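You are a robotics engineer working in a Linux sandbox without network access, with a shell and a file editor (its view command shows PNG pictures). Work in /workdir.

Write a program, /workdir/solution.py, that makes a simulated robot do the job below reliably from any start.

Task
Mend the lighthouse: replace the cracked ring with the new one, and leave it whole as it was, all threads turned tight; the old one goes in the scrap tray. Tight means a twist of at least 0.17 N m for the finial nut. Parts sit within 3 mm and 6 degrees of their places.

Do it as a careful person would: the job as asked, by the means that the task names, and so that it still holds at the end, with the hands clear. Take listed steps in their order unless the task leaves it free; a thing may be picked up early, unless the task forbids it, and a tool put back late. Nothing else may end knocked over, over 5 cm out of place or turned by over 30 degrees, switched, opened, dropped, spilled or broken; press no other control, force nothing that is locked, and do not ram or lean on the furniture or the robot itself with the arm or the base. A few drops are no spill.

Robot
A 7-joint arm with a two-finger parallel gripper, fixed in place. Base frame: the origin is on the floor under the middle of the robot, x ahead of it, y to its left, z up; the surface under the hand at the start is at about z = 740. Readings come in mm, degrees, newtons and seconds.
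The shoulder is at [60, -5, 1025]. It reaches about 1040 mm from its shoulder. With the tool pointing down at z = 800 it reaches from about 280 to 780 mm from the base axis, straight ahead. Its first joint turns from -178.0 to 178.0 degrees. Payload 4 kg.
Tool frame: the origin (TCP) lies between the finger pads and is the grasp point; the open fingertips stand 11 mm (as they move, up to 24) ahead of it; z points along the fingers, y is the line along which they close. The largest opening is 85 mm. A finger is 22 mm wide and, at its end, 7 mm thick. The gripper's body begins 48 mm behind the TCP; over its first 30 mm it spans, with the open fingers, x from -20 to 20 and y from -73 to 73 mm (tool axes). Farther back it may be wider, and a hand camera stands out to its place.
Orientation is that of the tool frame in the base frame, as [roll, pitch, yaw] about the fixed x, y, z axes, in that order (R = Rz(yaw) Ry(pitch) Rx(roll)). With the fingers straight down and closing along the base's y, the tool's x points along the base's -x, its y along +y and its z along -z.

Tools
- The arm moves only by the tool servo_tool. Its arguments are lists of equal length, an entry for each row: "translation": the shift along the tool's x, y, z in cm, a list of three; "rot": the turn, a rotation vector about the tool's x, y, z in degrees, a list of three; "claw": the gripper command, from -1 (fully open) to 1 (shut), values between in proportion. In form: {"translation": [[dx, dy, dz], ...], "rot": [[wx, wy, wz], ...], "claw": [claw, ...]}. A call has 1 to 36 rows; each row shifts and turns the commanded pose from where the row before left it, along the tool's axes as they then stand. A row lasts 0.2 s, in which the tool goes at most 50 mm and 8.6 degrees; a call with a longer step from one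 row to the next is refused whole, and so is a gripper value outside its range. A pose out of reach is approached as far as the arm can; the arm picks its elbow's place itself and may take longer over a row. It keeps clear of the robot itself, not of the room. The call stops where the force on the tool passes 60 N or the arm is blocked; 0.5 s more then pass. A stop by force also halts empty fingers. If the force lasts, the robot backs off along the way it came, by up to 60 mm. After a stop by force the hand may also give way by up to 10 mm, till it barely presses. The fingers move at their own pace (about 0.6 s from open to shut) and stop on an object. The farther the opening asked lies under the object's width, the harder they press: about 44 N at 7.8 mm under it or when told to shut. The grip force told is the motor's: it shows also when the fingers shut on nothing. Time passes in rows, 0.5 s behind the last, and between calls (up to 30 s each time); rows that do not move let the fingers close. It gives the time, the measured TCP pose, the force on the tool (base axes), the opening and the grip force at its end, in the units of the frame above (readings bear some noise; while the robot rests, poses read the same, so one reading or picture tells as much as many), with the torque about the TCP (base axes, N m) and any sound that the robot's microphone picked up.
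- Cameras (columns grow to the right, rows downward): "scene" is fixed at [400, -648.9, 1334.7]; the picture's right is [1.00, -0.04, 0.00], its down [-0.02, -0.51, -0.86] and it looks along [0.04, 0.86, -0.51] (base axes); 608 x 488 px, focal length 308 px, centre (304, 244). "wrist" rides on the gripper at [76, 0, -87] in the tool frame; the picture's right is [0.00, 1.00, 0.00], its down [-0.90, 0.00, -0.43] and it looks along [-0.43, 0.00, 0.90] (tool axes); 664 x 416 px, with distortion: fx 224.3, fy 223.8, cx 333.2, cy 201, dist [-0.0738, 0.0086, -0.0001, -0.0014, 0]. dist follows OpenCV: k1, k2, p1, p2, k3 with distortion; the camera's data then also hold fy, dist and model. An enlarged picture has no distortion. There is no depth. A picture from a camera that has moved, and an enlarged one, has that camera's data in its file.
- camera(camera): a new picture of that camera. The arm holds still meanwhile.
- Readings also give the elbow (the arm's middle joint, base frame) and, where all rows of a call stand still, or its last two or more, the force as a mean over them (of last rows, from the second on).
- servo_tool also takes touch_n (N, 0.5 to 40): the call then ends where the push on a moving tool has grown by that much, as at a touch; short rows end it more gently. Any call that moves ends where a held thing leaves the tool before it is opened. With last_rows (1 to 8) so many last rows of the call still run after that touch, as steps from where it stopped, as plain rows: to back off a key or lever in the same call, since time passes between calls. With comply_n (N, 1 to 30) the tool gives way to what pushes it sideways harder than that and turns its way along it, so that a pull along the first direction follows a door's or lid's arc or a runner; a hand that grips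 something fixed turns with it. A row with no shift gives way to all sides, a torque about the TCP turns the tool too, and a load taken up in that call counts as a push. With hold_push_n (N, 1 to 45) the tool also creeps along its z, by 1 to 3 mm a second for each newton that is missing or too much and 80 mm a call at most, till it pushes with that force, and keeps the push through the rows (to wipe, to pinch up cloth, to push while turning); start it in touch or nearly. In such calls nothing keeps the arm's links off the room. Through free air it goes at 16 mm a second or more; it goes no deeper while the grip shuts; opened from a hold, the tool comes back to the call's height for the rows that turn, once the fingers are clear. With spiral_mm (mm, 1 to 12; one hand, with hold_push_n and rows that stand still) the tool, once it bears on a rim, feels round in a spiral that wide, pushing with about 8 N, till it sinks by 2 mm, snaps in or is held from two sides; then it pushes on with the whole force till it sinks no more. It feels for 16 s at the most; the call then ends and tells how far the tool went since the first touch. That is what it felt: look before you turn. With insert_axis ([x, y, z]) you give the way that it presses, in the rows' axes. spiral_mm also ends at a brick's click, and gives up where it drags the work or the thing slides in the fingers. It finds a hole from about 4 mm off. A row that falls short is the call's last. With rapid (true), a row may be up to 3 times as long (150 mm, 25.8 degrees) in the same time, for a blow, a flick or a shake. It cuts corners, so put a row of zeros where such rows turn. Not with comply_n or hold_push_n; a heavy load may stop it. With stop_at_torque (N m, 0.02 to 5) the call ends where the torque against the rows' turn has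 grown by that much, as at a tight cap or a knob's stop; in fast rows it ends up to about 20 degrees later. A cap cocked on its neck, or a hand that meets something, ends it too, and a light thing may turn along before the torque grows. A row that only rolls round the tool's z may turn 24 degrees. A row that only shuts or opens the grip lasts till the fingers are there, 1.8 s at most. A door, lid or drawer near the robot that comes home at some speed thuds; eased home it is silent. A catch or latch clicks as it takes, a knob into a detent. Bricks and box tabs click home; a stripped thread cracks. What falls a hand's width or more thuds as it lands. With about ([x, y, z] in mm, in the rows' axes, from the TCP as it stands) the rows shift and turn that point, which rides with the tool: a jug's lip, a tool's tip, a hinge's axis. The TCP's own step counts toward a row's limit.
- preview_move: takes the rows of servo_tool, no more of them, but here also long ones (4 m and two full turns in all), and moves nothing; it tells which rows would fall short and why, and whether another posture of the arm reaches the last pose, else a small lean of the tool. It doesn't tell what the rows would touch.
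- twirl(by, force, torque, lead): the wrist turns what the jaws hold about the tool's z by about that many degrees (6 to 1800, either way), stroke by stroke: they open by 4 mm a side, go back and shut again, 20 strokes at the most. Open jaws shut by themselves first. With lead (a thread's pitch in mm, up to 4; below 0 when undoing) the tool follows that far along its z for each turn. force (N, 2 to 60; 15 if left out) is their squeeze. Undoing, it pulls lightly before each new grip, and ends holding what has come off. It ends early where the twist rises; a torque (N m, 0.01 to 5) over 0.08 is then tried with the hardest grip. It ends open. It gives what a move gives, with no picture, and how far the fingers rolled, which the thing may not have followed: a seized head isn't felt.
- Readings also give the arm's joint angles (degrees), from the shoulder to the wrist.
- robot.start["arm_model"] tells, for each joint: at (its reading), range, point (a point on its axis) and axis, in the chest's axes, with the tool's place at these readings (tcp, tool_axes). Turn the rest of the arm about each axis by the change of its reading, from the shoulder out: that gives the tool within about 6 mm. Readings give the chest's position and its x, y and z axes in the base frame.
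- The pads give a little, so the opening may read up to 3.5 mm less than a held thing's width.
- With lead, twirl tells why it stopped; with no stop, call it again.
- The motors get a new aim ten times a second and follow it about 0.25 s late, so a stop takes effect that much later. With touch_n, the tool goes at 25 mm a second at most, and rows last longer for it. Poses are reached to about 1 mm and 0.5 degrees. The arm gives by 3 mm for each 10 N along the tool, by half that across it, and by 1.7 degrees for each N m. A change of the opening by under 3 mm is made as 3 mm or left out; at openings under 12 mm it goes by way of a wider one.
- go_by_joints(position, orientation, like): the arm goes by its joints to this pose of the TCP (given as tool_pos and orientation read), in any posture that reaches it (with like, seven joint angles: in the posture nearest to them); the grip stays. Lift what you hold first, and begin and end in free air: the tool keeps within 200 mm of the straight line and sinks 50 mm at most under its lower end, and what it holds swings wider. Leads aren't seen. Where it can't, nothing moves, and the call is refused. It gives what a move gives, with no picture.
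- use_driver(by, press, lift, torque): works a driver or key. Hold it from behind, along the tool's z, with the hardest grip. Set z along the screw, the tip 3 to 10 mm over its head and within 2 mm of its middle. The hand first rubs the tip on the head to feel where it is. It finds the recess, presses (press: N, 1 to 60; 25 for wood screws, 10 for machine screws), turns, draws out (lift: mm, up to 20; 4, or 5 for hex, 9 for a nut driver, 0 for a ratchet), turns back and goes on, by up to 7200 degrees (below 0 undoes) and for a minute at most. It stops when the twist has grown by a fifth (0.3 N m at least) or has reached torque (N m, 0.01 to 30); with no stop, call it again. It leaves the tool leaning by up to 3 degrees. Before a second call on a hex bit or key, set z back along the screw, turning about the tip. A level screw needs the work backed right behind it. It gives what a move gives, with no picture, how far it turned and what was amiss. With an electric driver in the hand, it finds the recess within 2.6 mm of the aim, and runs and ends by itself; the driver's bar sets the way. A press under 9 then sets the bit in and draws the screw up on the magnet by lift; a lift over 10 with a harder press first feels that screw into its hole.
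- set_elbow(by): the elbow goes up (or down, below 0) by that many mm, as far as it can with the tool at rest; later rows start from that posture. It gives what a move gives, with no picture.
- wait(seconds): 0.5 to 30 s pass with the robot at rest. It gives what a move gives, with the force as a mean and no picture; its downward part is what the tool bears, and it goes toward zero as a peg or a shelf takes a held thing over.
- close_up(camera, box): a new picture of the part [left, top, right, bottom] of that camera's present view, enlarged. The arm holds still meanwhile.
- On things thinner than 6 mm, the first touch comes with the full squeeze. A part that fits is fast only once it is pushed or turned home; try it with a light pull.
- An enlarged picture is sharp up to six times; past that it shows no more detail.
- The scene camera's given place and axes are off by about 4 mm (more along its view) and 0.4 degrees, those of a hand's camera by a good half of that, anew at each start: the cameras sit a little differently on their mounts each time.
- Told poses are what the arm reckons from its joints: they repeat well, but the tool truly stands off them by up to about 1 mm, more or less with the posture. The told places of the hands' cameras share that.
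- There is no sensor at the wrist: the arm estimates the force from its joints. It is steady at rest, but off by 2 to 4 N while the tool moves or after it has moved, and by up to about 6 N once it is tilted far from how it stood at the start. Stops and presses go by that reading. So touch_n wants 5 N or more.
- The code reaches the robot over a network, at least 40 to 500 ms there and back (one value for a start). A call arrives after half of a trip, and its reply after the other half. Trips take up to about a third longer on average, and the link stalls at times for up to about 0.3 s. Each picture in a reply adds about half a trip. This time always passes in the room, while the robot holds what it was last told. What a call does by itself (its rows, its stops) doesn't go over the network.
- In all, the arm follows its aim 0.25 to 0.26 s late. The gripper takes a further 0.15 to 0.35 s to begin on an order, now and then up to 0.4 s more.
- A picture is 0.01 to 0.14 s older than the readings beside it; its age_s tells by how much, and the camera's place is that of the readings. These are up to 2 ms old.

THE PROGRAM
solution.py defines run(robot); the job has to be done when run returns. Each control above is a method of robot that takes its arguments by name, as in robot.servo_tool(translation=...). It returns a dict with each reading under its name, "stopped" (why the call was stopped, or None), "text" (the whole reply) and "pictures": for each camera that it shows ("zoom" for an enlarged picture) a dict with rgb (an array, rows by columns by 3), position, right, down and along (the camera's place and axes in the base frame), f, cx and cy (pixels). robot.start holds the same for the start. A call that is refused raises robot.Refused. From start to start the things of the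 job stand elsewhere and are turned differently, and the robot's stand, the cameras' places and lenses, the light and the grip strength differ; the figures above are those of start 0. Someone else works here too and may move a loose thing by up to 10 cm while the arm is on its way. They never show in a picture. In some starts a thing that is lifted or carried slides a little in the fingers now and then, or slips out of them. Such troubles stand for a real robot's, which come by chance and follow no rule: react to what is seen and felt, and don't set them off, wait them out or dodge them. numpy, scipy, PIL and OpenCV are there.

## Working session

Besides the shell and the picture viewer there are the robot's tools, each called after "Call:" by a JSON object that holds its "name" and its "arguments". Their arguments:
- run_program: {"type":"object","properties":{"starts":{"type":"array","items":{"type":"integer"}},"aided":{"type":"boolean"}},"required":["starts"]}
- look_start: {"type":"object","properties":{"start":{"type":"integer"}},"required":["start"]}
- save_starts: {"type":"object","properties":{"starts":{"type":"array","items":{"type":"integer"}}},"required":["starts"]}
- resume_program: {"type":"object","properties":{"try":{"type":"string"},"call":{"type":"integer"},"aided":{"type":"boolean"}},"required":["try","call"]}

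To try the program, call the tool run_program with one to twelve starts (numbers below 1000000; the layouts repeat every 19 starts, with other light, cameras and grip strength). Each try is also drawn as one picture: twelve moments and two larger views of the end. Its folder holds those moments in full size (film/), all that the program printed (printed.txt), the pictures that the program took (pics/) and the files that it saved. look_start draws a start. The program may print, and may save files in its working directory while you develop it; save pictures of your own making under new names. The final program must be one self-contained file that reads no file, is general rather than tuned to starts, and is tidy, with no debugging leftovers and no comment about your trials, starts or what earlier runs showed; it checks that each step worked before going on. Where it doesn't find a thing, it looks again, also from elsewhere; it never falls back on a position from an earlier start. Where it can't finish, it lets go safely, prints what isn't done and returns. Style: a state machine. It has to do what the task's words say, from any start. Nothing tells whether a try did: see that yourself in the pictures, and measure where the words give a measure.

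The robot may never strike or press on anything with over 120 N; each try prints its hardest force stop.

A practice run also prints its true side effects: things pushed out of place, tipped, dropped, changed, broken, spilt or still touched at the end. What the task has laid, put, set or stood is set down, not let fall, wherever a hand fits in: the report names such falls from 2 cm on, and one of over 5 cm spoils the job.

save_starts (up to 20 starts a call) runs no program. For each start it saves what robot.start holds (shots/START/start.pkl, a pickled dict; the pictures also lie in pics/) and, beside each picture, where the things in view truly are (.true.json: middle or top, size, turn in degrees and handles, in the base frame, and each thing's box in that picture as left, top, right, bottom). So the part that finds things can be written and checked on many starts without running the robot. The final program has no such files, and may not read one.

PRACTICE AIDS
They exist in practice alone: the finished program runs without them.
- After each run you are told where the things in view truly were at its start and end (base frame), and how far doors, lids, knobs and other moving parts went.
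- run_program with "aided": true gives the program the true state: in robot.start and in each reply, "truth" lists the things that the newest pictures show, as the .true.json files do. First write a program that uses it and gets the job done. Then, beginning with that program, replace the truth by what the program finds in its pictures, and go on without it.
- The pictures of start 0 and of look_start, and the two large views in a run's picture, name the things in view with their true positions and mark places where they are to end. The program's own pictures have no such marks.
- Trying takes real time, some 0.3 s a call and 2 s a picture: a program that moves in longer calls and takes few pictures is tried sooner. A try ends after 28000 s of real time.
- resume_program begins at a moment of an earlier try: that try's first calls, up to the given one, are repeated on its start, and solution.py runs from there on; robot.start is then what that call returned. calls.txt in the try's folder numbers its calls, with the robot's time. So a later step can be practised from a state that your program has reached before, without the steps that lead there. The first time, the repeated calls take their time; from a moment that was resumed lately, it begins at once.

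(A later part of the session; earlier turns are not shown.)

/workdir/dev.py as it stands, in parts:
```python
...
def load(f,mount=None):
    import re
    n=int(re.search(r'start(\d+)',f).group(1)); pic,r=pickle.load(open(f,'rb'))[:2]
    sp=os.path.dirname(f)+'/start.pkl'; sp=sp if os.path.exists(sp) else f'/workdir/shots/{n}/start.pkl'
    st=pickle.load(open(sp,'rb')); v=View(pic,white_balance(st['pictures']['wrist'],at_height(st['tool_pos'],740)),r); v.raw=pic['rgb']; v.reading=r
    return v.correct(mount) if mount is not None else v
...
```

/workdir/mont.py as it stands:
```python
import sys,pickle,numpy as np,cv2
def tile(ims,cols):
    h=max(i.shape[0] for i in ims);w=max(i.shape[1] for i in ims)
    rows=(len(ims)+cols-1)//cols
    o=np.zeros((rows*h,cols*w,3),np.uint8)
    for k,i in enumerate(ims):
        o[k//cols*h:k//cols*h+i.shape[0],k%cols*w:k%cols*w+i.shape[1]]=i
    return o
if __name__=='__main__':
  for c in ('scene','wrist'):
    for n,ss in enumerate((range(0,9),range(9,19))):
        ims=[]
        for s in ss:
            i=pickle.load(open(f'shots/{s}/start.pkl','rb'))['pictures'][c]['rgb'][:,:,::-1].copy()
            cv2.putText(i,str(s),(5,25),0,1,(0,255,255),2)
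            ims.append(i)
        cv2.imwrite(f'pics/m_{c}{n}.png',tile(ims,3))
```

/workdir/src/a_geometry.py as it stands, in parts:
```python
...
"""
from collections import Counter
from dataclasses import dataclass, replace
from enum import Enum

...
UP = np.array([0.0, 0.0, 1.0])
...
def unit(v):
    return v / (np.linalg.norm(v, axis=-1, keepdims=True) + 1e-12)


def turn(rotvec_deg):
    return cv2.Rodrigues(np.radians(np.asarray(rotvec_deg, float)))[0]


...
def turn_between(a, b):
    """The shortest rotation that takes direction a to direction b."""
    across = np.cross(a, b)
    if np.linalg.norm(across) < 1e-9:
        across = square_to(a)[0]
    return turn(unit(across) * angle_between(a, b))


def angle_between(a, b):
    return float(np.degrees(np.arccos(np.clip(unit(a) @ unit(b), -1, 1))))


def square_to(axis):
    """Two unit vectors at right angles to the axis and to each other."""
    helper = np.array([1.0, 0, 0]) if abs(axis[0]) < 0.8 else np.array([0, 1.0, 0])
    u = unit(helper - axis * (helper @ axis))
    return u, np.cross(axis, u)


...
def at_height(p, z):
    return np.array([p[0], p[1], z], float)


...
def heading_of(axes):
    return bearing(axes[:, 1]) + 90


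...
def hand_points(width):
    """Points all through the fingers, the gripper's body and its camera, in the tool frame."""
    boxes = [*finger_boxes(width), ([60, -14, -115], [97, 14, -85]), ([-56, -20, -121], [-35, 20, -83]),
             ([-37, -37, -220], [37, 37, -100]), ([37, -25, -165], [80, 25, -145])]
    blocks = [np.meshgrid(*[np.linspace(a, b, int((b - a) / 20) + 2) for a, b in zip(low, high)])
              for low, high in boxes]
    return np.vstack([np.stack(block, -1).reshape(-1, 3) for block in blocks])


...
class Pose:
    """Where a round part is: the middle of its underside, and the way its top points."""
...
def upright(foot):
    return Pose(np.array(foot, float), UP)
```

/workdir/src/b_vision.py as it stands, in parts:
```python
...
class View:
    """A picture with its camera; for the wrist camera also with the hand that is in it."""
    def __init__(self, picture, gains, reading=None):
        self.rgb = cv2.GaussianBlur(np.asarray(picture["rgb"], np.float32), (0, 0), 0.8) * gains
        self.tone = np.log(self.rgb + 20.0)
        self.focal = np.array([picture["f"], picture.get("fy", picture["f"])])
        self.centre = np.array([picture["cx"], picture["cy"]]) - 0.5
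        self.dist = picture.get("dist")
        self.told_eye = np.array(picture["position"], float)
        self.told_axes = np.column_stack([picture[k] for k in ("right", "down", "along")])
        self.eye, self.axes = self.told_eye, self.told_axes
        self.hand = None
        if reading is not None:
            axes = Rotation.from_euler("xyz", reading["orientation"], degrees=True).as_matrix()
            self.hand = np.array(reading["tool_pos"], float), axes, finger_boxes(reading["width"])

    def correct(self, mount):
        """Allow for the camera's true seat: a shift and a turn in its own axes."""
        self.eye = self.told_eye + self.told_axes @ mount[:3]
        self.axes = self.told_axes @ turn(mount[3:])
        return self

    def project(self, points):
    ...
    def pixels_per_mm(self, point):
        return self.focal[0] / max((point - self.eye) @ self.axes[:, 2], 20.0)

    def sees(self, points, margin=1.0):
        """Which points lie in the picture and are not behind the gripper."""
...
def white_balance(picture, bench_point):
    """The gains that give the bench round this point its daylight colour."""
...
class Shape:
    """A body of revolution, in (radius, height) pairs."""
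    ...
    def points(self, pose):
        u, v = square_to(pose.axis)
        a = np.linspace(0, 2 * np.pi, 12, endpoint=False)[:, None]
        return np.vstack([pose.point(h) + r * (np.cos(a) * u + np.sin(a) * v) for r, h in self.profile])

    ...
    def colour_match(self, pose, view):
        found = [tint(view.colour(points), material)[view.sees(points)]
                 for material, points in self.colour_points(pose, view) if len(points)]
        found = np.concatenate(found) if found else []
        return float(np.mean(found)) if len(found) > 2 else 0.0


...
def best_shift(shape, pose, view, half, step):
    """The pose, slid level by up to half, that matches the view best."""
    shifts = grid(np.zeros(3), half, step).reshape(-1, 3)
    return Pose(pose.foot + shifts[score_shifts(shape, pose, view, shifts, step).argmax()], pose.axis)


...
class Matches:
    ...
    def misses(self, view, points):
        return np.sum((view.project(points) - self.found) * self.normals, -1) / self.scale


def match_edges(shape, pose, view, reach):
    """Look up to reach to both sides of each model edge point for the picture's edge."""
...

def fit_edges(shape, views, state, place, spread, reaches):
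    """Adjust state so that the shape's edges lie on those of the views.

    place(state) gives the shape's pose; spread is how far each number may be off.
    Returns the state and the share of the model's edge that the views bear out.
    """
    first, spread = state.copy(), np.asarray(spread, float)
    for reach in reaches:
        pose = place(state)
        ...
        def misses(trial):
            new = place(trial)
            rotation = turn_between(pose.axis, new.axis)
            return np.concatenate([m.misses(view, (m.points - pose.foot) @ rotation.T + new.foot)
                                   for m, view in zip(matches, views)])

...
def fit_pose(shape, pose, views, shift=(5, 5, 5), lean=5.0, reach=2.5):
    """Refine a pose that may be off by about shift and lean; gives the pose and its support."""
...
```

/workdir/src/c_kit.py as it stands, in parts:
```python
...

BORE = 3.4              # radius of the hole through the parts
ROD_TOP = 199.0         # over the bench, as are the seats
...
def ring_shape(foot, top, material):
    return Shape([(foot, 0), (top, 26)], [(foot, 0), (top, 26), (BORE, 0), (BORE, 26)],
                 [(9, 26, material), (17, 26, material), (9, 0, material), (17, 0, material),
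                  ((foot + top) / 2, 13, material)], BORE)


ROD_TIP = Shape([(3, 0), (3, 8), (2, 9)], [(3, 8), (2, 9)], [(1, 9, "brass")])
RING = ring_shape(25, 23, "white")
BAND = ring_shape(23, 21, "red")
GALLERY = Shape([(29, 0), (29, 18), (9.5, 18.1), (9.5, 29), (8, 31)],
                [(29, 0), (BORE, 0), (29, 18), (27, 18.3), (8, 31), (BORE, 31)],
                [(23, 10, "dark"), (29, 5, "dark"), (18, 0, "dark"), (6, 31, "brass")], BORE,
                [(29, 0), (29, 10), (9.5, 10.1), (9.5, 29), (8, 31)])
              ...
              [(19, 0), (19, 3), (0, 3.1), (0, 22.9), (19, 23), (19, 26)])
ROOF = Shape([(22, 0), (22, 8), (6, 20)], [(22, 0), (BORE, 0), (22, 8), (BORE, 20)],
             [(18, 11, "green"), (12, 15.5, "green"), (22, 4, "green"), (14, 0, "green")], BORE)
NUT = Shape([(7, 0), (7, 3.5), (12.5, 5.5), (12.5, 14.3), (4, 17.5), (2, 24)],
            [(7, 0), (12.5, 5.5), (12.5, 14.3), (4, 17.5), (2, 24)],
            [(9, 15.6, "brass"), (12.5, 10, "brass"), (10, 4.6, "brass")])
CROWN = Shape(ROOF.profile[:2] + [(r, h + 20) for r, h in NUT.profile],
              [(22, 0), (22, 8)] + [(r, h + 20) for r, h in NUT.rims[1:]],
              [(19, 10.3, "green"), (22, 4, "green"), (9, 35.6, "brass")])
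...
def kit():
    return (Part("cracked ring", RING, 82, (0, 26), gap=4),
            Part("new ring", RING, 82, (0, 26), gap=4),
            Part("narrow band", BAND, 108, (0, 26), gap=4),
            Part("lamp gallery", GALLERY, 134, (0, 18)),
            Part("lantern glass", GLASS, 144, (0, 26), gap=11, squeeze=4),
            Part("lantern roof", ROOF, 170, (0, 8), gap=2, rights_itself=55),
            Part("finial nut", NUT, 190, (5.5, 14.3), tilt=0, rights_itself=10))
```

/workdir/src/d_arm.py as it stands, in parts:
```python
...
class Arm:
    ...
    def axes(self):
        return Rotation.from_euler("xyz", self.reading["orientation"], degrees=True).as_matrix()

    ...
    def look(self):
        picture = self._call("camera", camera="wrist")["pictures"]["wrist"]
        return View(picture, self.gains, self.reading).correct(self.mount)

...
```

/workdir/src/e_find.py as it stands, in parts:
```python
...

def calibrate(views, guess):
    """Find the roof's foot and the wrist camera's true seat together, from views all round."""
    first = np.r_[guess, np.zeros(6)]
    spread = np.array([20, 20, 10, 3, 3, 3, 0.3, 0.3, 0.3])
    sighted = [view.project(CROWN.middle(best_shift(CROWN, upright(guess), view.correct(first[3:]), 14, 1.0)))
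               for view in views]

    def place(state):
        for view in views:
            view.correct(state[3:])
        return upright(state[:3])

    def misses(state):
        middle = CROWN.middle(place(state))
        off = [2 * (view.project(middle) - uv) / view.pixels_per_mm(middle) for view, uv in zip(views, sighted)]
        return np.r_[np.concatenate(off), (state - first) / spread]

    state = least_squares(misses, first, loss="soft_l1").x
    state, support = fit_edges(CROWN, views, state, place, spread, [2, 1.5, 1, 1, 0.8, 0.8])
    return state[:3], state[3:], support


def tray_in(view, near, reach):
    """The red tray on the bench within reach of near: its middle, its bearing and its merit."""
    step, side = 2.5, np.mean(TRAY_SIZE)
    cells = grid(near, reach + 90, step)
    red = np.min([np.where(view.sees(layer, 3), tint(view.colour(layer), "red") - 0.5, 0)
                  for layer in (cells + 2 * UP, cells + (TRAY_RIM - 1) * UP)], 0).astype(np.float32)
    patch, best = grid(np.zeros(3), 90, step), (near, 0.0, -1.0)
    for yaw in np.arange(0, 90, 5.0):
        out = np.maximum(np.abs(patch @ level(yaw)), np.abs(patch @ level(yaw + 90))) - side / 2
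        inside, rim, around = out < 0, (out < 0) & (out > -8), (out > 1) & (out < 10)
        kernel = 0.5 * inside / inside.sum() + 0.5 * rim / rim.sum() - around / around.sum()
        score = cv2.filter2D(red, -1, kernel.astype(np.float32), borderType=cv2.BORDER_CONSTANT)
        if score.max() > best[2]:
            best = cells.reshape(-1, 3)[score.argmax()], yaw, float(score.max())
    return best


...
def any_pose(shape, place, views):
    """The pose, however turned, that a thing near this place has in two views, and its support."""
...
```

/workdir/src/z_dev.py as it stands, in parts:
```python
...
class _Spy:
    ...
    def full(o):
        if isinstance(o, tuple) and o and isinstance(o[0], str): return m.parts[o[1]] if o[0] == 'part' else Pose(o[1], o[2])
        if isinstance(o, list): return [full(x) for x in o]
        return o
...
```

View /workdir/runs/015_start9/film.png

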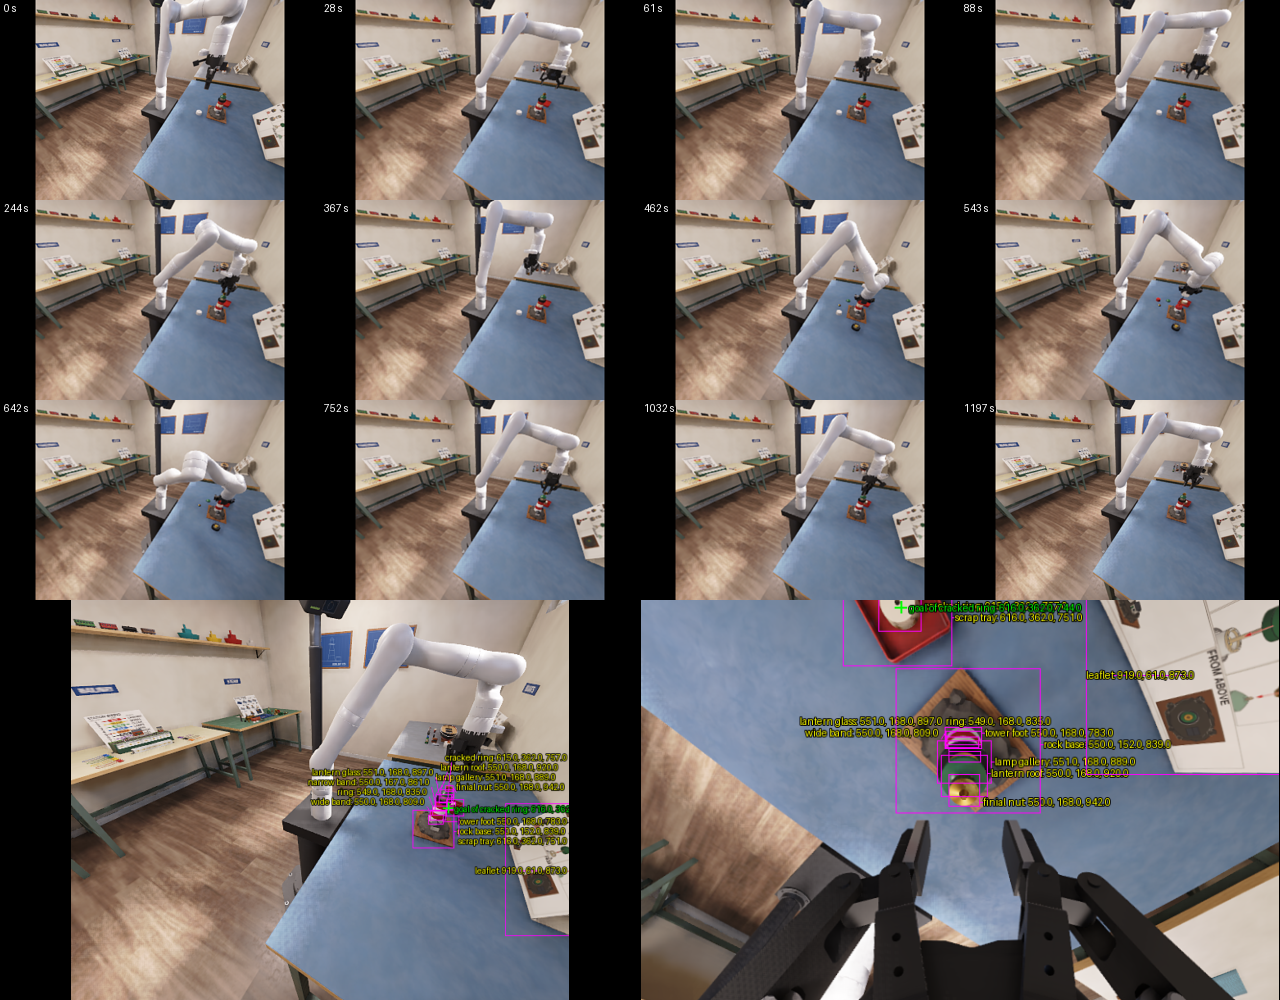

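```bash
cd /workdir && cat >> dev.py <<'EOF'
def loadv(f):
    pic,r,mount,T=pickle.load(open(f,'rb')); st=pickle.load(open(os.path.dirname(f)+'/start.pkl','rb'))
    v=View(pic,white_balance(st['pictures']['wrist'],at_height(st['tool_pos'],740)),r).correct(mount); v.raw=pic['rgb']; v.reading=r; v.T=T
    return v
def show_matches(view,shape,pose,reach=0.5,text=None):
    im=np.clip(view.rgb,0,255).astype('u1')[:,:,::-1].copy()
    m=match_edges(shape,pose,view,reach); miss=m.misses(view,m.points); noise=max(reach/4,0.5/m.scale)
    for u,w,e in zip(view.project(m.points),m.weights,miss):
        col=(0,255,0) if (w>0.2 and abs(e)<2*noise) else ((0,200,255) if w>0.2 else (0,0,255))
        cv2.circle(im,tuple(np.round(u*16).astype(int)),24,col,-1,cv2.LINE_AA,4)
    if text: cv2.putText(im,text,(5,20),0,.6,(0,255,255),2)
    return im
EOF
cat > w1.py <<'EOF'
from dev import *
ims=[]
for f,sh,foot in [('015_start9/v193',BAND,[365.69,291.65,739.65]),('015_start9/v159',RING,[407.71,79.1,739.65]),('015_start9/v231',GALLERY,[550.38,-32.51,739.65]),('015_start9/v200',BAND,[366,291.4,739.65]),('015_start9/v202',BAND,[366,291.4,739.65]),('015_start9/v207',BAND,[365.7,291.2,739.65])]:
    v=loadv('runs/'+f+'.pkl'); print(v.rgb.shape,v.pixels_per_mm(np.array(foot)))
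    ims.append(cv2.resize(show_matches(v,sh,upright(foot),text=f),(560,560)))
cv2.imwrite('pics/a.png',tile(ims,3))
EOF
python w1.py; python - <<'EOF'
import pickle
for n in (17,159,322,356,392,456):
    T=pickle.load(open('/workdir/runs/015_start9/v%03d.pkl'%n,'rb'))[3]
    print(n,{k:(T[k].get('centre'),T[k].get('turn'),T[k].get('yaw')) for k in T if k in('rock base','finial nut','tower foot')})
print(T['rock base'],T['ring'],T['lamp gallery'])
EOF
```

```text
(415, 664, 3) 3.967792599600716
(415, 664, 3) 3.8084227632082857
(415, 664, 3) 3.4568271477058334
(415, 664, 3) 2.7353889356385443
(415, 664, 3) 2.732126859165194
(415, 664, 3) 4.050699646706853
17 {'tower foot': ([550.0, 166.0, 783.0], None, -90.0), 'finial nut': ([550.0, 166.0, 942.0], None, -90.0), 'rock base': ([550.0, 150.0, 839.0], None, -90.0)}
159 {'tower foot': ([550.0, 166.0, 783.0], None, -90.0), 'finial nut': ([395.0, 197.0, 752.0], None, 63.0), 'rock base': ([550.0, 150.0, 839.0], None, -90.0)}
322 {'tower foot': ([550.0, 166.0, 783.0], None, -90.0), 'finial nut': ([550.0, 166.0, 948.0], None, -46.0), 'rock base': ([550.0, 150.0, 839.0], None, -90.0)}
356 {'tower foot': ([550.0, 167.0, 783.0], None, -90.0), 'finial nut': ([550.0, 167.0, 942.0], None, 139.0), 'rock base': ([550.0, 151.0, 839.0], None, -90.0)}
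392 {'tower foot': ([550.0, 168.0, 783.0], None, -90.0), 'finial nut': ([550.0, 168.0, 942.0], None, 131.0), 'rock base': ([550.0, 152.0, 839.0], None, -90.0)}
456 {'tower foot': ([550.0, 168.0, 783.0], None, -90.0), 'finial nut': ([550.0, 168.0, 942.0], None, 128.0), 'rock base': ([550.0, 152.0, 839.0], None, -90.0)}
{'name': 'rock base', 'centre': [550.0, 152.0, 839.0], 'size': [200.0, 150.0, 199.0], 'yaw': -90.0, 'tilt': 0, 'foot_top_z': [740.0, 939.0], 'call': 456} {'name': 'ring', 'centre': [549.0, 168.0, 835.0], 'size': [50.0, 50.0, 26.0], 'yaw': 16.0, 'tilt': 0, 'foot_top_z': [822.0, 848.0], 'call': 456} {'name': 'lamp gallery', 'centre': [551.0, 168.0, 889.0], 'size': [58.0, 58.0, 31.0], 'yaw': -85.0, 'tilt': 0, 'foot_top_z': [874.0, 905.0], 'call': 456}
```

View /workdir/pics/a.png

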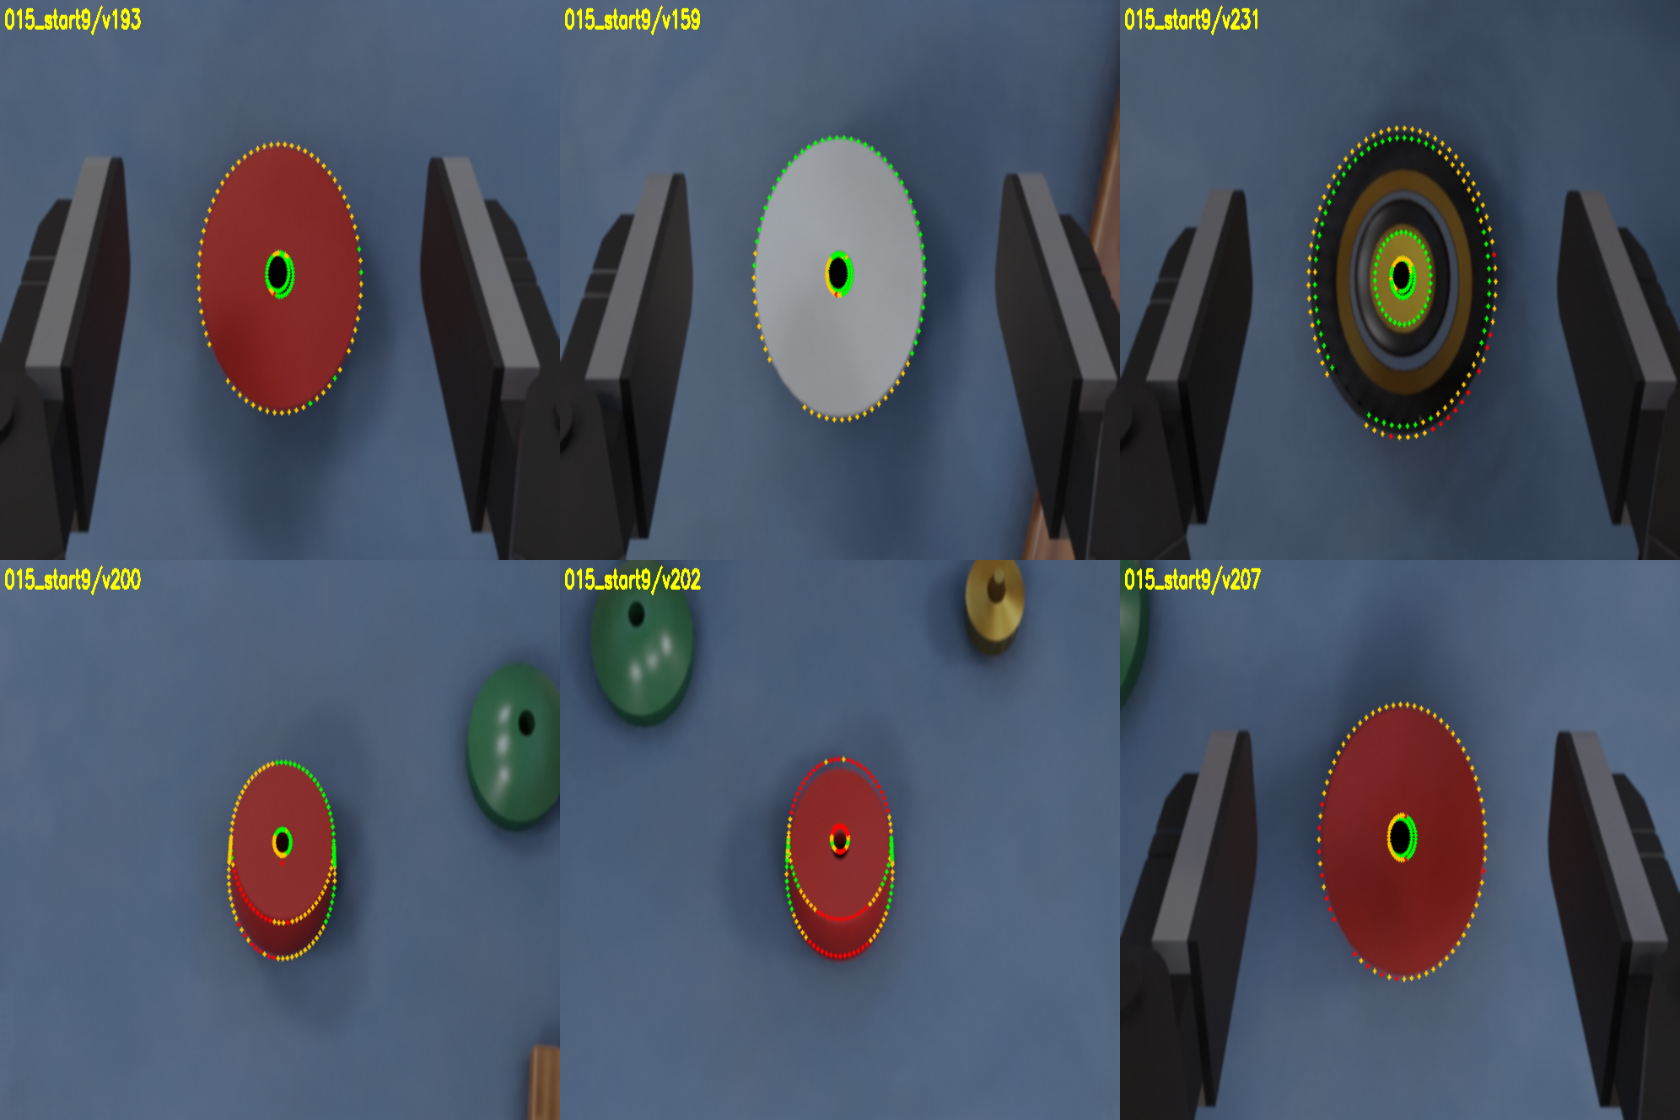

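```bash
cd /workdir && python - <<'EOF'
from dev import *
for d in('015_start9','015_start0'):
  print(d)
  for f in sorted(glob.glob(f'runs/{d}/v*.pkl')):
    r=pickle.load(open(f,'rb'))[1]; n=int(f[-7:-4])
    if n>325: break
    ax=Rotation.from_euler('xyz',r['orientation'],degrees=True).as_matrix()
    q=np.array(r['joint angles'])
    if abs(q[2])>25 or d.endswith('9') and n%3==0: print(n,np.round(r['tool_pos']).astype(int),'h%4.0f t%3.0f'%(heading_of(ax),np.degrees(np.arcsin(ax[2,0]))),q.round().astype(int),np.round(r['elbow']).astype(int))
s=pickle.load(open('runs/015_start9/start.pkl','rb'));print(s['arm_model']['range'])
EOF
```

```text
015_start9
3 [ 558  126 1079] h  96 t 12 [  6  28  -2  65 -11  87  90] [ 254   14 1398]
29 [ 331  -72 1068] h  64 t 30 [-13  -1  33 112 -28  82 117] [  53   -5 1446]
31 [ 322  232 1067] h -61 t 30 [-90 -80 -37  91 -48 118 -31] [  52  415 1091]
47 [550 167 960] h 218 t -0 [-10  43 -56  78  36  77 172] [ 339  -59 1335]
55 [550 166 962] h 219 t  0 [-10  43 -56  77  36  78 173] [ 339  -58 1335]
64 [549 167 964] h 219 t -0 [-10  43 -57  77  36  78 173] [ 339  -60 1334]
65 [549 167 964] h 219 t -0 [-10  43 -57  77  36  78 173] [ 339  -60 1334]
78 [395 196 810] h 241 t -0 [  31   31    2  116   -1   32 -148] [ 249  109 1385]
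84 [550 160 981] h  89 t 39 [ -6  31  -2  90 -42  67 112] [ 278  -27 1384]
95 [460 333 810] h -20 t 39 [101  67  70 106 -44  32 -42] [  -6  383 1186]
96 [460 333 810] h -20 t 39 [101  67  70 106 -44  32 -42] [  -6  383 1186]
144 [ 583  309 1078] h  58 t 12 [ 32  34  11  54 -13  82  35] [ 264  122 1372]
159 [411  75 817] h 114 t 39 [-14  43  -1 108 -35  60 153] [ 338  -76 1331]
202 [ 215  380 1066] h -31 t 30 [ -91  -22 -173   83   25   88 -116] [  46  158 1415]
207 [362 296 813] h -46 t 39 [  70   46    2  102   41   58 -145] [ 167  281 1320]
215 [548 116 983] h  89 t 39 [-46  54 -75  87  16  61  69] [ 287 -251 1275]
216 [548 116 983] h  89 t 39 [-46  54 -75  87  16  61  69] [ 287 -251 1275]
231 [551 -36 814] h  87 t 39 [-25  51   2  88 -41  66 139] [ 354 -140 1291]
240 [549 111 981] h  89 t 39 [-10  32   0  89 -41  71 117] [ 278  -44 1382]
255 [551 161 968] h  89 t 39 [ -6  32  -2  91 -42  66 114] [ 283  -27 1381]
273 [550 115 983] h  89 t 39 [-10  32  -2  89 -40  71 116] [ 277  -46 1382]
288 [396 196 816] h  81 t -0 [ 33  31   4 116  -3  34  54] [ 244  112 1386]
300 [550 132 984] h  89 t  0 [19 29  7 79 -3 72 77] [ 258   62 1391]
322 [551 166 963] h -31 t  0 [ 38  34  34  79 -19  72 -34] [ 252  144 1370]
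323 [551 166 963] h -31 t  0 [ 38  34  34  79 -19  72 -34] [ 252  144 1370]
015_start0
32 [ 418  -81 1063] h  59 t 30 [-11   8  31 104 -34  78 110] [ 118  -18 1441]
34 [ 439  222 1065] h -66 t 30 [  28   29  -35   78   40   97 -129] [ 239   87 1396]
37 [ 664  119 1078] h -16 t 12 [ -4  42 -47  51  38  88 -46] [ 337  -29 1340]
49 [ 565  157 1067] h  82 t 30 [-30  34 -54  77  -1  68  67] [ 259 -122 1375]
66 [ 519  307 1067] h -58 t 30 [ 73  47  62  56 -11  92 -82] [ 158  297 1307]
87 [650 266 961] h 194 t -0 [ 16  55 -28  40  23  89 160] [ 390   87 1271]
96 [650 266 962] h 193 t -0 [ 16  55 -30  39  24  90 160] [ 391   86 1269]
97 [650 266 962] h 193 t -0 [ 16  55 -30  39  24  90 160] [ 391   86 1269]
113 [495 265 810] h 172 t -0 [ 16  45 -26  91  24  49 121] [ 348   74 1322]
114 [495 265 810] h 172 t -0 [ 16  45 -26  91  24  49 121] [ 348   74 1322]
130 [649  71 811] h  68 t 39 [-28  54 -27  89 -29  36 104] [ 359 -163 1272]
131 [649  71 811] h  68 t 39 [-28  54 -27  89 -29  36 104] [ 359 -163 1272]
148 [479 169 810] h -68 t 39 [ 84  72  75  99 -35  57 -75] [ 110  400 1146]
149 [479 169 810] h -68 t 39 [ 84  72  75  99 -35  57 -75] [ 110  400 1146]
165 [440 371 812] h  -6 t 39 [101  58  60 111 -36  18 -38] [  -2  354 1243]
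166 [440 371 812] h  -6 t 39 [101  58  60 111 -36  18 -38] [  -2  354 1243]
199 [570 441 816] h -29 t 39 [ 75  66  42  62   1  55 -86] [ 168  371 1191]
218 [ 492 -106 1066] h  84 t 30 [109 -60  77  79  34  94  64] [ 186 -340 1239]
274 [479 172 814] h -68 t 39 [ 86  80  86  98 -45  65 -67] [ 101  413 1092]
[[-175.0, 175.0], [-126.0, 126.0], [-175.0, 175.0], [2.0, 145.0], [-175.0, 175.0], [-117.0, 117.0], [-175.0, 175.0]]
```

```bash
cd /workdir && cat > w2.py <<'EOF'
from dev import *
SH={'ring':RING,'cracked ring':RING,'narrow band':BAND,'lamp gallery':GALLERY,'lantern roof':ROOF,'finial nut':NUT}
acc={}
for f in sorted(glob.glob('runs/015_start*/v*.pkl')):
    pic,r,mount,T=pickle.load(open(f,'rb')); n=int(f[-7:-4])
    if 'dist' in pic or n<18: continue
    v=None
    for name,sh in SH.items():
        t=T.get(name)
        if not t or t['call']!=n or t['tilt']>1 or abs(t['foot_top_z'][0]-740)>0.6: continue
        v=v or loadv(f); foot=at_height(t['centre'],740)
        if not v.sees(sh.points(upright(foot))).mean()>0.8: continue
        p,s=fit_pose(sh,upright(foot),[v],(2,2,0.01),0.01,2.5)
        out=[]
        for rim in sh.rims:
            m=match_edges(replace(sh,rims=[rim],solid=sh.solid or sh.profile,profile=[(0,0),(0,1)]),p,v,1.2)
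            if len(m.points)<8: continue
            rad=unit((m.points-p.foot)*[1,1,0]); d=np.sum((v.project(m.points+0.1*rad)-v.project(m.points))*m.normals,-1)/0.1/m.scale
            e=-m.misses(v,m.points)/d; ok=(m.weights>0.5)&(abs(d)>0.6)
            if ok.sum()>5: out.append('%s %.2f (%d/%d)'%(rim,np.median(e[ok]),ok.sum(),len(ok)))
        print(f[5:-4],name,'d %.0f slant %.0f'%(np.linalg.norm(v.eye-foot),angle_between(v.eye-foot,UP)),'s %.2f'%s,' | '.join(out))
EOF
python w2.py | sort -k2,3 | cut -c1-220
```

```text
015_start0/v113 finial nut d 174 slant 26 s 0.97 (12.5, 5.5) -0.02 (34/34) | (12.5, 14.3) -0.10 (72/72) | (4, 17.5) 0.03 (26/26) | (2, 24) -0.01 (36/36)
015_start0/v336 finial nut d 179 slant 25 s 0.95 (12.5, 5.5) -0.05 (34/34) | (12.5, 14.3) -0.08 (72/72) | (4, 17.5) -0.04 (26/26) | (2, 24) 0.01 (32/36)
015_start9/v078 finial nut d 174 slant 27 s 0.88 (12.5, 5.5) -0.14 (34/34) | (12.5, 14.3) -0.01 (72/72) | (4, 17.5) -0.11 (25/25) | (2, 24) -0.03 (22/36)
015_start9/v172 finial nut d 396 slant 25 s 0.82 (12.5, 5.5) -0.28 (35/36) | (12.5, 14.3) 0.06 (72/72) | (4, 17.5) -0.51 (27/27) | (2, 24) 0.03 (36/36)
015_start9/v202 finial nut d 497 slant 28 s 0.95 (12.5, 5.5) -0.05 (36/36) | (12.5, 14.3) 0.20 (53/53) | (4, 17.5) -0.19 (26/26) | (2, 24) 0.04 (36/36)
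015_start9/v215 finial nut d 395 slant 25 s 0.80 (12.5, 5.5) -0.18 (34/36) | (12.5, 14.3) 0.09 (72/72) | (4, 17.5) -0.51 (27/27) | (2, 24) 0.04 (36/36)
015_start9/v239 finial nut d 394 slant 26 s 0.80 (12.5, 5.5) -0.35 (35/36) | (12.5, 14.3) 0.07 (72/72) | (4, 17.5) -0.59 (27/27) | (2, 24) -0.02 (36/36)
015_start9/v288 finial nut d 178 slant 26 s 0.89 (12.5, 5.5) -0.07 (34/34) | (12.5, 14.3) 0.01 (72/72) | (4, 17.5) -0.15 (26/26) | (2, 24) -0.01 (29/36)
015_start0/v148 lamp gallery d 185 slant 0 s 0.64 (3.4, 0) 0.63 (36/36) | (29, 18) -0.55 (62/62) | (27, 18.3) -0.13 (63/63) | (8, 31) -0.01 (36/36) | (3.4, 31) 0.02 (36/36)
015_start0/v274 lamp gallery d 190 slant 1 s 0.69 (3.4, 0) 0.07 (36/36) | (29, 18) -0.52 (65/65) | (27, 18.3) -0.11 (66/67) | (8, 31) -0.00 (35/36) | (3.4, 31) 0.02 (36/36)
015_start9/v112 lamp gallery d 184 slant 1 s 0.56 (3.4, 0) -0.09 (29/29) | (29, 18) -0.70 (65/65) | (27, 18.3) -0.21 (66/67) | (8, 31) 0.00 (36/36) | (3.4, 31) -0.21 (36/36)
015_start9/v231 lamp gallery d 189 slant 1 s 0.50 (3.4, 0) -0.09 (31/31) | (29, 18) -0.72 (66/66) | (27, 18.3) -0.23 (67/67) | (8, 31) -0.01 (34/36) | (3.4, 31) -0.21 (36/36)
015_start0/v130 lantern roof d 186 slant 1 s 0.66 (3.4, 0) 0.08 (36/36) | (22, 8) -0.20 (69/69) | (3.4, 20) -0.27 (36/36)
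015_start0/v303 lantern roof d 191 slant 1 s 0.71 (3.4, 0) 0.09 (36/36) | (22, 8) -0.17 (70/70) | (3.4, 20) -0.25 (36/36)
015_start9/v095 lantern roof d 186 slant 1 s 0.59 (3.4, 0) -0.05 (36/36) | (22, 8) -0.32 (68/68) | (3.4, 20) -0.17 (36/36)
015_start9/v200 lantern roof d 486 slant 25 s 0.97 (22, 0) -0.18 (34/34) | (22, 8) -0.03 (54/54) | (3.4, 20) -0.21 (36/36)
015_start9/v202 lantern roof d 495 slant 28 s 0.81 (22, 0) -0.06 (35/35) | (22, 8) -0.09 (63/63) | (3.4, 20) -0.22 (36/36)
015_start9/v260 lantern roof d 191 slant 1 s 0.74 (3.4, 0) -0.06 (29/29) | (22, 8) -0.20 (71/71) | (3.4, 20) -0.10 (36/36)
015_start0/v165 narrow band d 188 slant 1 s 0.49 (21, 26) -0.39 (69/69) | (3.4, 0) 0.09 (36/36) | (3.4, 26) 0.01 (36/36)
015_start0/v249 narrow band d 192 slant 0 s 0.58 (21, 26) -0.35 (67/67) | (3.4, 0) 0.05 (36/36) | (3.4, 26) -0.16 (36/36)
015_start9/v130 narrow band d 188 slant 1 s 0.55 (21, 26) -0.39 (69/69) | (3.4, 0) -0.04 (36/36) | (3.4, 26) -0.13 (36/36)
015_start9/v193 narrow band d 192 slant 2 s 0.39 (21, 26) -0.40 (68/68) | (3.4, 0) -0.03 (26/26) | (3.4, 26) -0.21 (36/36)
015_start9/v200 narrow band d 462 slant 18 s 0.60 (23, 0) -0.04 (39/39) | (21, 26) -0.35 (71/72) | (3.4, 26) -0.28 (36/36)
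015_start9/v202 narrow band d 464 slant 19 s 0.61 (23, 0) -0.08 (39/39) | (21, 26) -0.41 (72/72) | (3.4, 26) -0.22 (36/36)
015_start9/v207 narrow band d 188 slant 1 s 0.40 (21, 26) -0.52 (69/69) | (3.4, 0) -0.03 (31/31) | (3.4, 26) -0.20 (36/36)
015_start0/v032 ring d 462 slant 19 s 0.76 (25, 0) -0.05 (38/38) | (23, 26) -0.39 (61/72) | (3.4, 26) 0.01 (36/36)
015_start0/v034 ring d 463 slant 19 s 0.75 (25, 0) -0.06 (39/39) | (23, 26) -0.36 (57/72) | (3.4, 26) 0.01 (36/36)
015_start0/v216 ring d 464 slant 19 s 0.72 (25, 0) -0.11 (39/39) | (23, 26) -0.43 (56/72) | (3.4, 26) 0.02 (36/36)
015_start0/v218 ring d 464 slant 19 s 0.63 (25, 0) -0.03 (39/39) | (23, 26) -0.50 (70/72) | (3.4, 26) -0.01 (36/36)
015_start0/v223 ring d 192 slant 1 s 0.58 (23, 26) -0.30 (67/67) | (3.4, 0) 0.04 (36/36) | (3.4, 26) 0.02 (36/36)
015_start9/v029 ring d 463 slant 18 s 0.76 (25, 0) 0.03 (38/38) | (23, 26) -0.32 (56/72) | (3.4, 26) -0.14 (36/36)
015_start9/v031 ring d 465 slant 19 s 0.72 (25, 0) 0.02 (38/38) | (23, 26) -0.41 (59/72) | (3.4, 26) -0.16 (36/36)
015_start9/v159 ring d 192 slant 1 s 0.57 (23, 26) -0.20 (67/67) | (3.4, 0) -0.08 (36/36) | (3.4, 26) -0.22 (36/36)
```

```bash
cd /workdir && cp -r src src_015 && python - <<'EOF'
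import re
def sub(f,a,b,n=1):
    s=open('src/'+f).read(); assert s.count(a)>=1,(f,a); 
    if n==1: assert s.count(a)==1,(f,a,s.count(a))
    open('src/'+f,'w').write(s.replace(a,b))
# geometry
sub('a_geometry.py',"from collections import Counter\n","from collections import Counter\nfrom copy import copy\n")
sub('a_geometry.py',"""([-37, -37, -220], [37, 37, -100]), ([37, -25, -165], [80, 25, -145])]""",
    """([-37, -37, -300], [37, 37, -100]), ([37, -25, -165], [80, 25, -145])]""")
# vision
sub('b_vision.py','''        self.told_eye = np.array(picture["position"], float)
        self.told_axes = np.column_stack([picture[k] for k in ("right", "down", "along")])
        self.eye, self.axes = self.told_eye, self.told_axes
''','''        self.eye = np.array(picture["position"], float)
        self.axes = np.column_stack([picture[k] for k in ("right", "down", "along")])
''')
sub('b_vision.py','''    def correct(self, mount):
        """Allow for the camera's true seat: a shift and a turn in its own axes."""
        self.eye = self.told_eye + self.told_axes @ mount[:3]
        self.axes = self.told_axes @ turn(mount[3:])
        return self
''','''    def corrected(self, offset):
        """The view with its camera moved by a shift and a turn in its own axes."""
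        view = copy(self)
        view.eye, view.axes = self.eye + self.axes @ offset[:3], self.axes @ turn(offset[3:])
        return view
''')
s=open('src/b_vision.py').read()
i=s.index('def fit_edges(')
s=s[:i]+'''def fit_edges(shape, state, place, spread, reaches):
    """Adjust state so that the shape's edges lie on those of some views.

    place(state) gives the shape's pose and the views; spread is how far each number may be off.
    Returns the state and the share of the model's edge that the views bear out.
    """
    first, spread = state.copy(), np.asarray(spread, float)
    for reach in reaches:
        pose, views = place(state)
        matches = [match_edges(shape, pose, view, reach) for view in views]
        weights = np.concatenate([m.weights for m in matches])
        noise = np.concatenate([np.full(len(m.points), max(reach / 4, 0.5 / m.scale)) for m in matches])
        if weights.sum() < 8:
            return state, 0.0

        def misses(trial):
            new, new_views = place(trial)
            rotation = turn_between(pose.axis, new.axis)
            return np.concatenate([m.misses(view, (m.points - pose.foot) @ rotation.T + new.foot)
                                   for m, view in zip(matches, new_views)])

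        base = misses(state)
        slopes = np.column_stack([(misses(state + d) - base) / 0.01 for d in 0.01 * np.eye(len(state))])
        change = np.zeros(len(state))
        for _ in range(8):
            miss = base + slopes @ change
            w = weights / (1 + (miss / noise) ** 2) ** 2 / (4 * noise ** 2)
            normal = slopes.T @ (w[:, None] * slopes) + np.diag(spread ** -2)
            change = np.linalg.solve(normal, (first - state) / spread ** 2 - slopes.T @ (w * base))
        state = state + change
        close = np.abs(misses(state)) < np.maximum(2 * noise, 0.45)
    return state, float(np.mean(close * (weights > 0.2)))


def fit_pose(shape, pose, views, shift=(5, 5, 5), lean=5.0, reach=2.5):
    """Refine a pose that may be off by about shift and lean; gives the pose and its support.

    Views from several places agree only to a millimetre, so each of them may shift by that much.
    """
    middle, (u, v) = shape.middle(pose), square_to(pose.axis)
    spread = [*shift, lean, lean] + [0.7 if len(views) > 1 else 0.001] * (2 * len(views))

    def place(state):
        axis = turn(state[3] * u + state[4] * v) @ pose.axis
        return (Pose(middle + state[:3] - axis * shape.height / 2, axis),
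                [view.corrected(np.r_[slack, 0, 0, 0, 0]) for view, slack in zip(views, state[5:].reshape(-1, 2))])

    state, support = fit_edges(shape, np.zeros(len(spread)), place, spread, [*np.geomspace(reach, 0.6, 5), 0.6])
    return place(state)[0], support
'''
open('src/b_vision.py','w').write(s)
# kit
sub('c_kit.py','BORE = 3.4              #','BORE = 3.3              #')
sub('c_kit.py','RING = ring_shape(25, 23, "white")\nBAND = ring_shape(23, 21, "red")','RING = ring_shape(25, 22.6, "white")\nBAND = ring_shape(23, 20.6, "red")')
sub('c_kit.py','''Shape([(29, 0), (29, 18), (9.5, 18.1), (9.5, 29), (8, 31)],
                [(29, 0), (BORE, 0), (29, 18), (27, 18.3), (8, 31), (BORE, 31)],''','''Shape([(29, 0), (29, 10), (28.4, 18), (9.5, 18.1), (9.5, 29), (8, 31)],
                [(29, 0), (BORE, 0), (28.4, 18), (26.8, 18.3), (8, 31), (BORE, 31)],''')
sub('c_kit.py','[(22, 0), (BORE, 0), (22, 8), (BORE, 20)]','[(22, 0), (BORE, 0), (21.85, 8), (BORE, 20)]')
# find
s=open('src/e_find.py').read()
i,j=s.index('def calibrate('),s.index('def tray_in(')
s=s[:i]+'''def calibrate(views, guess):
    """Find the roof's foot and the wrist camera's true seat together, from views all round."""
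    first = np.r_[guess, np.zeros(6)]
    spread = np.array([20, 20, 10, 3, 3, 3, 0.3, 0.3, 0.3])
    sighted = [view.project(CROWN.middle(best_shift(CROWN, upright(guess), view, 14, 1.0))) for view in views]

    def place(state):
        return upright(state[:3]), [view.corrected(state[3:]) for view in views]

    def misses(state):
        pose, corrected = place(state)
        middle = CROWN.middle(pose)
        off = [2 * (view.project(middle) - uv) / view.pixels_per_mm(middle) for view, uv in zip(corrected, sighted)]
        return np.r_[np.concatenate(off), (state - first) / spread]

    state = least_squares(misses, first, loss="soft_l1").x
    state, support = fit_edges(CROWN, state, place, spread, [2, 1.5, 1, 1, 0.8, 0.8])
    return state[:3], state[3:], support


'''+s[j:]
open('src/e_find.py','w').write(s)
sub('d_arm.py','.correct(self.mount)','.corrected(self.mount)',2)
s=open('dev.py').read().replace('.correct(mount)','.corrected(mount)'); open('dev.py','w').write(s)
EOF
python w2.py | sort -k2,3 | cut -c1-70 | awk '{print $1,$2,$3,$(NF>8?8:NF),$9,$10}' | head -0; python w2.py | sort -k2,3 | sed 's/ (.*//' | awk '{printf "%s %s %s | ", $2,$(NF-4),$NF} END{print ""}'
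python - <<'EOF'
import os; os.chdir('/workdir')
from dev import *
for a,b,sh,place,nm in [('015_start0/v032','015_start0/v034',RING,None,'ring'),('015_start0/v216','015_start0/v218',RING,None,'ring'),('015_start9/v029','015_start9/v031',RING,None,'ring'),('015_start9/v200','015_start9/v202',BAND,None,'narrow band')]:
    V=[loadv('runs/%s.pkl'%x) for x in(a,b)]; c=np.array(V[0].T[nm]['centre']); t=time.time()
    p,s=any_pose(sh,at_height(c,740)+[5,-4,0],V); print(a,s,sh.middle(p)-c,p.lean,[sh.colour_match(p,v) for v in V],time.time()-t)
EOF
grep -n "any_pose\|part_guesses" runs/015_start0/log.txt | cut -c1-220
```

```text
finial 174 0.99 | finial 179 0.98 | finial 174 0.94 | finial 396 0.82 | finial 497 0.98 | finial 395 0.80 | finial 394 0.80 | finial 178 0.96 | lamp 185 0.91 | lamp 190 0.98 | lamp 184 0.98 | lamp 189 0.97 | lantern 186 0.99 | lantern 191 0.97 | lantern 186 0.99 | lantern 486 0.99 | lantern 495 0.98 | lantern 191 0.98 | narrow 188 1.00 | narrow 192 0.99 | narrow 188 0.99 | narrow 192 1.00 | narrow 462 0.95 | narrow 464 0.92 | narrow 188 0.97 | ring 462 0.95 | ring 463 0.93 | ring 464 0.95 | ring 464 0.98 | ring 192 0.99 | ring 463 0.90 | ring 465 0.96 | ring 192 0.98 | 
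015_start0/v032 0.9469026548672567 [ 0.8  -0.27  0.34] 0.2728227714444545 [0.9677419066429138, 0.9677419066429138] 5.587651014328003
015_start0/v216 0.9585798816568047 [ 0.47 -1.   -1.37] 0.07164568542321252 [1.0, 0.9677419066429138] 5.337402820587158
015_start9/v029 0.9235294117647059 [ 0.27  0.38 -0.41] 0.12956931574235472 [0.9762122631072998, 0.9931241869926453] 5.562448740005493
015_start9/v200 0.9588235294117647 [ 0.03  1.44 -4.08] 0.5794004964719363 [0.9922119379043579, 0.9677419066429138] 5.334900140762329
18:   [27] part_guesses [([512.0, 81.0], 0.23), ([831.0, -39.0], 0.21), ([831.0, -51.0], 0.21), ([598.0, 249.0], 0.2)]
19:   [29] part_guesses [([510.0, 65.0], 0.79), ([843.0, -15.0], 0.23), ([264.0, 42.0], 0.21), ([816.0, -66.0], 0.19)]
20:   [34] any_pose sup 0.49 col [1.0, 1.0] foot [510.81  67.5  744.42] axis [ 0.03 -0.07  1.  ] err [1.2 1.5 4.4] lean 4.6/0 5.2s
21:   [37] part_guesses [([512.0, 66.0], 0.71), ([610.0, 161.0], 0.29), ([601.0, 251.0], 0.19), ([843.0, -54.0], 0.18)]
23:   [40] part_guesses [([508.0, 66.0], 0.74), ([588.0, 328.0], 0.32), ([588.0, 268.0], 0.31), ([587.0, 248.0], 0.31)]
24:   [45] any_pose sup 0.27 col [0.83, 0.56] foot [596.06 265.18 761.15] axis [ 0.94 -0.05  0.32] err [ 98.3 199.5  12.4] lean 71.1/0 5.2s
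25:   [49] any_pose sup 0.27 col [0.67, 0.61] foot [606.14 312.02 754.7 ] axis [ 0.85 -0.44 -0.28] err [107.2 241.3  -2. ] lean 106.5/0 5.3s
27:   [53] part_guesses [([870.0, 48.0], 0.22), ([598.0, 326.0], 0.21), ([605.0, 414.0], 0.2), ([602.0, 207.0], 0.17)]
28:   [56] part_guesses [([509.0, 63.0], 0.76), ([263.0, 144.0], 0.35), ([262.0, -26.0], 0.33), ([263.0, 201.0], 0.33)]
29:   [59] part_guesses [([509.0, 65.0], 0.73), ([833.0, -72.0], 0.27), ([517.0, 56.0], 0.27), ([607.0, 274.0], 0.25)]
30:   [61] part_guesses [([604.0, 255.0], 0.18), ([265.0, 678.0], 0.14), ([595.0, 309.0], 0.13), ([262.0, 631.0], 0.13)]
31:   [66] any_pose sup 0.60 col [0.75, 0.23] foot [572.69 181.52 769.6 ] axis [ 1.   -0.    0.05] err [ 75.7 116.5  17.3] lean 87.0/0 5.0s
91:   [213] part_guesses [([510.0, 65.0], 0.8), ([257.0, 290.0], 0.18), ([246.0, 228.0], 0.18), ([256.0, -104.0], 0.18)]
92:   [218] any_pose sup 0.54 col [0.94, 1.0] foot [509.27  62.27 737.97] axis [0.02 0.06 1.  ] err [-0.5 -1.9 -2.1] lean 3.7/0 5.2s
```

```bash
cd /workdir && diff -rq src src_015; grep -n "correct(" src/*.py; python - <<'EOF'
import os; os.chdir('/workdir')
from dev import *
for a,b,sh in [('015_start0/v043','015_start0/v045',RING),('015_start0/v047','015_start0/v049',RING),('015_start0/v064','015_start0/v066',RING)]:
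    fs=sorted(glob.glob('runs/015_start0/v0*.pkl')); i=fs.index('runs/%s.pkl'%b); V=[loadv(x) for x in fs[i-1:i+1]]
    place={'045':[600,262,740],'049':[590,325,740],'066':[580,185,740]}[b[-3:]]
    p,s=any_pose(sh,np.array(place,float),V); print(b,round(s,2),sh.middle(p),p.lean,[sh.colour_match(p,v) for v in V])
EOF
```

```text
Files src/a_geometry.py and src_015/a_geometry.py differ
Files src/b_vision.py and src_015/b_vision.py differ
Files src/c_kit.py and src_015/c_kit.py differ
Files src/d_arm.py and src_015/d_arm.py differ
Files src/e_find.py and src_015/e_find.py differ
src/h_job.py:106:            self.site.note(view.correct(mount))
015_start0/v045 0.27 [622.58 272.14 729.88] 110.7764663613548 [0.7805955410003662, 0.5539789199829102]
015_start0/v049 0.36 [618.46 307.69 750.  ] 68.71143110740458 [0.660072386264801, 0.5805197954177856]
015_start0/v066 0.61 [585.79 206.65 762.86] 93.03606198137707 [0.23006758093833923, 0.4333534240722656]
```

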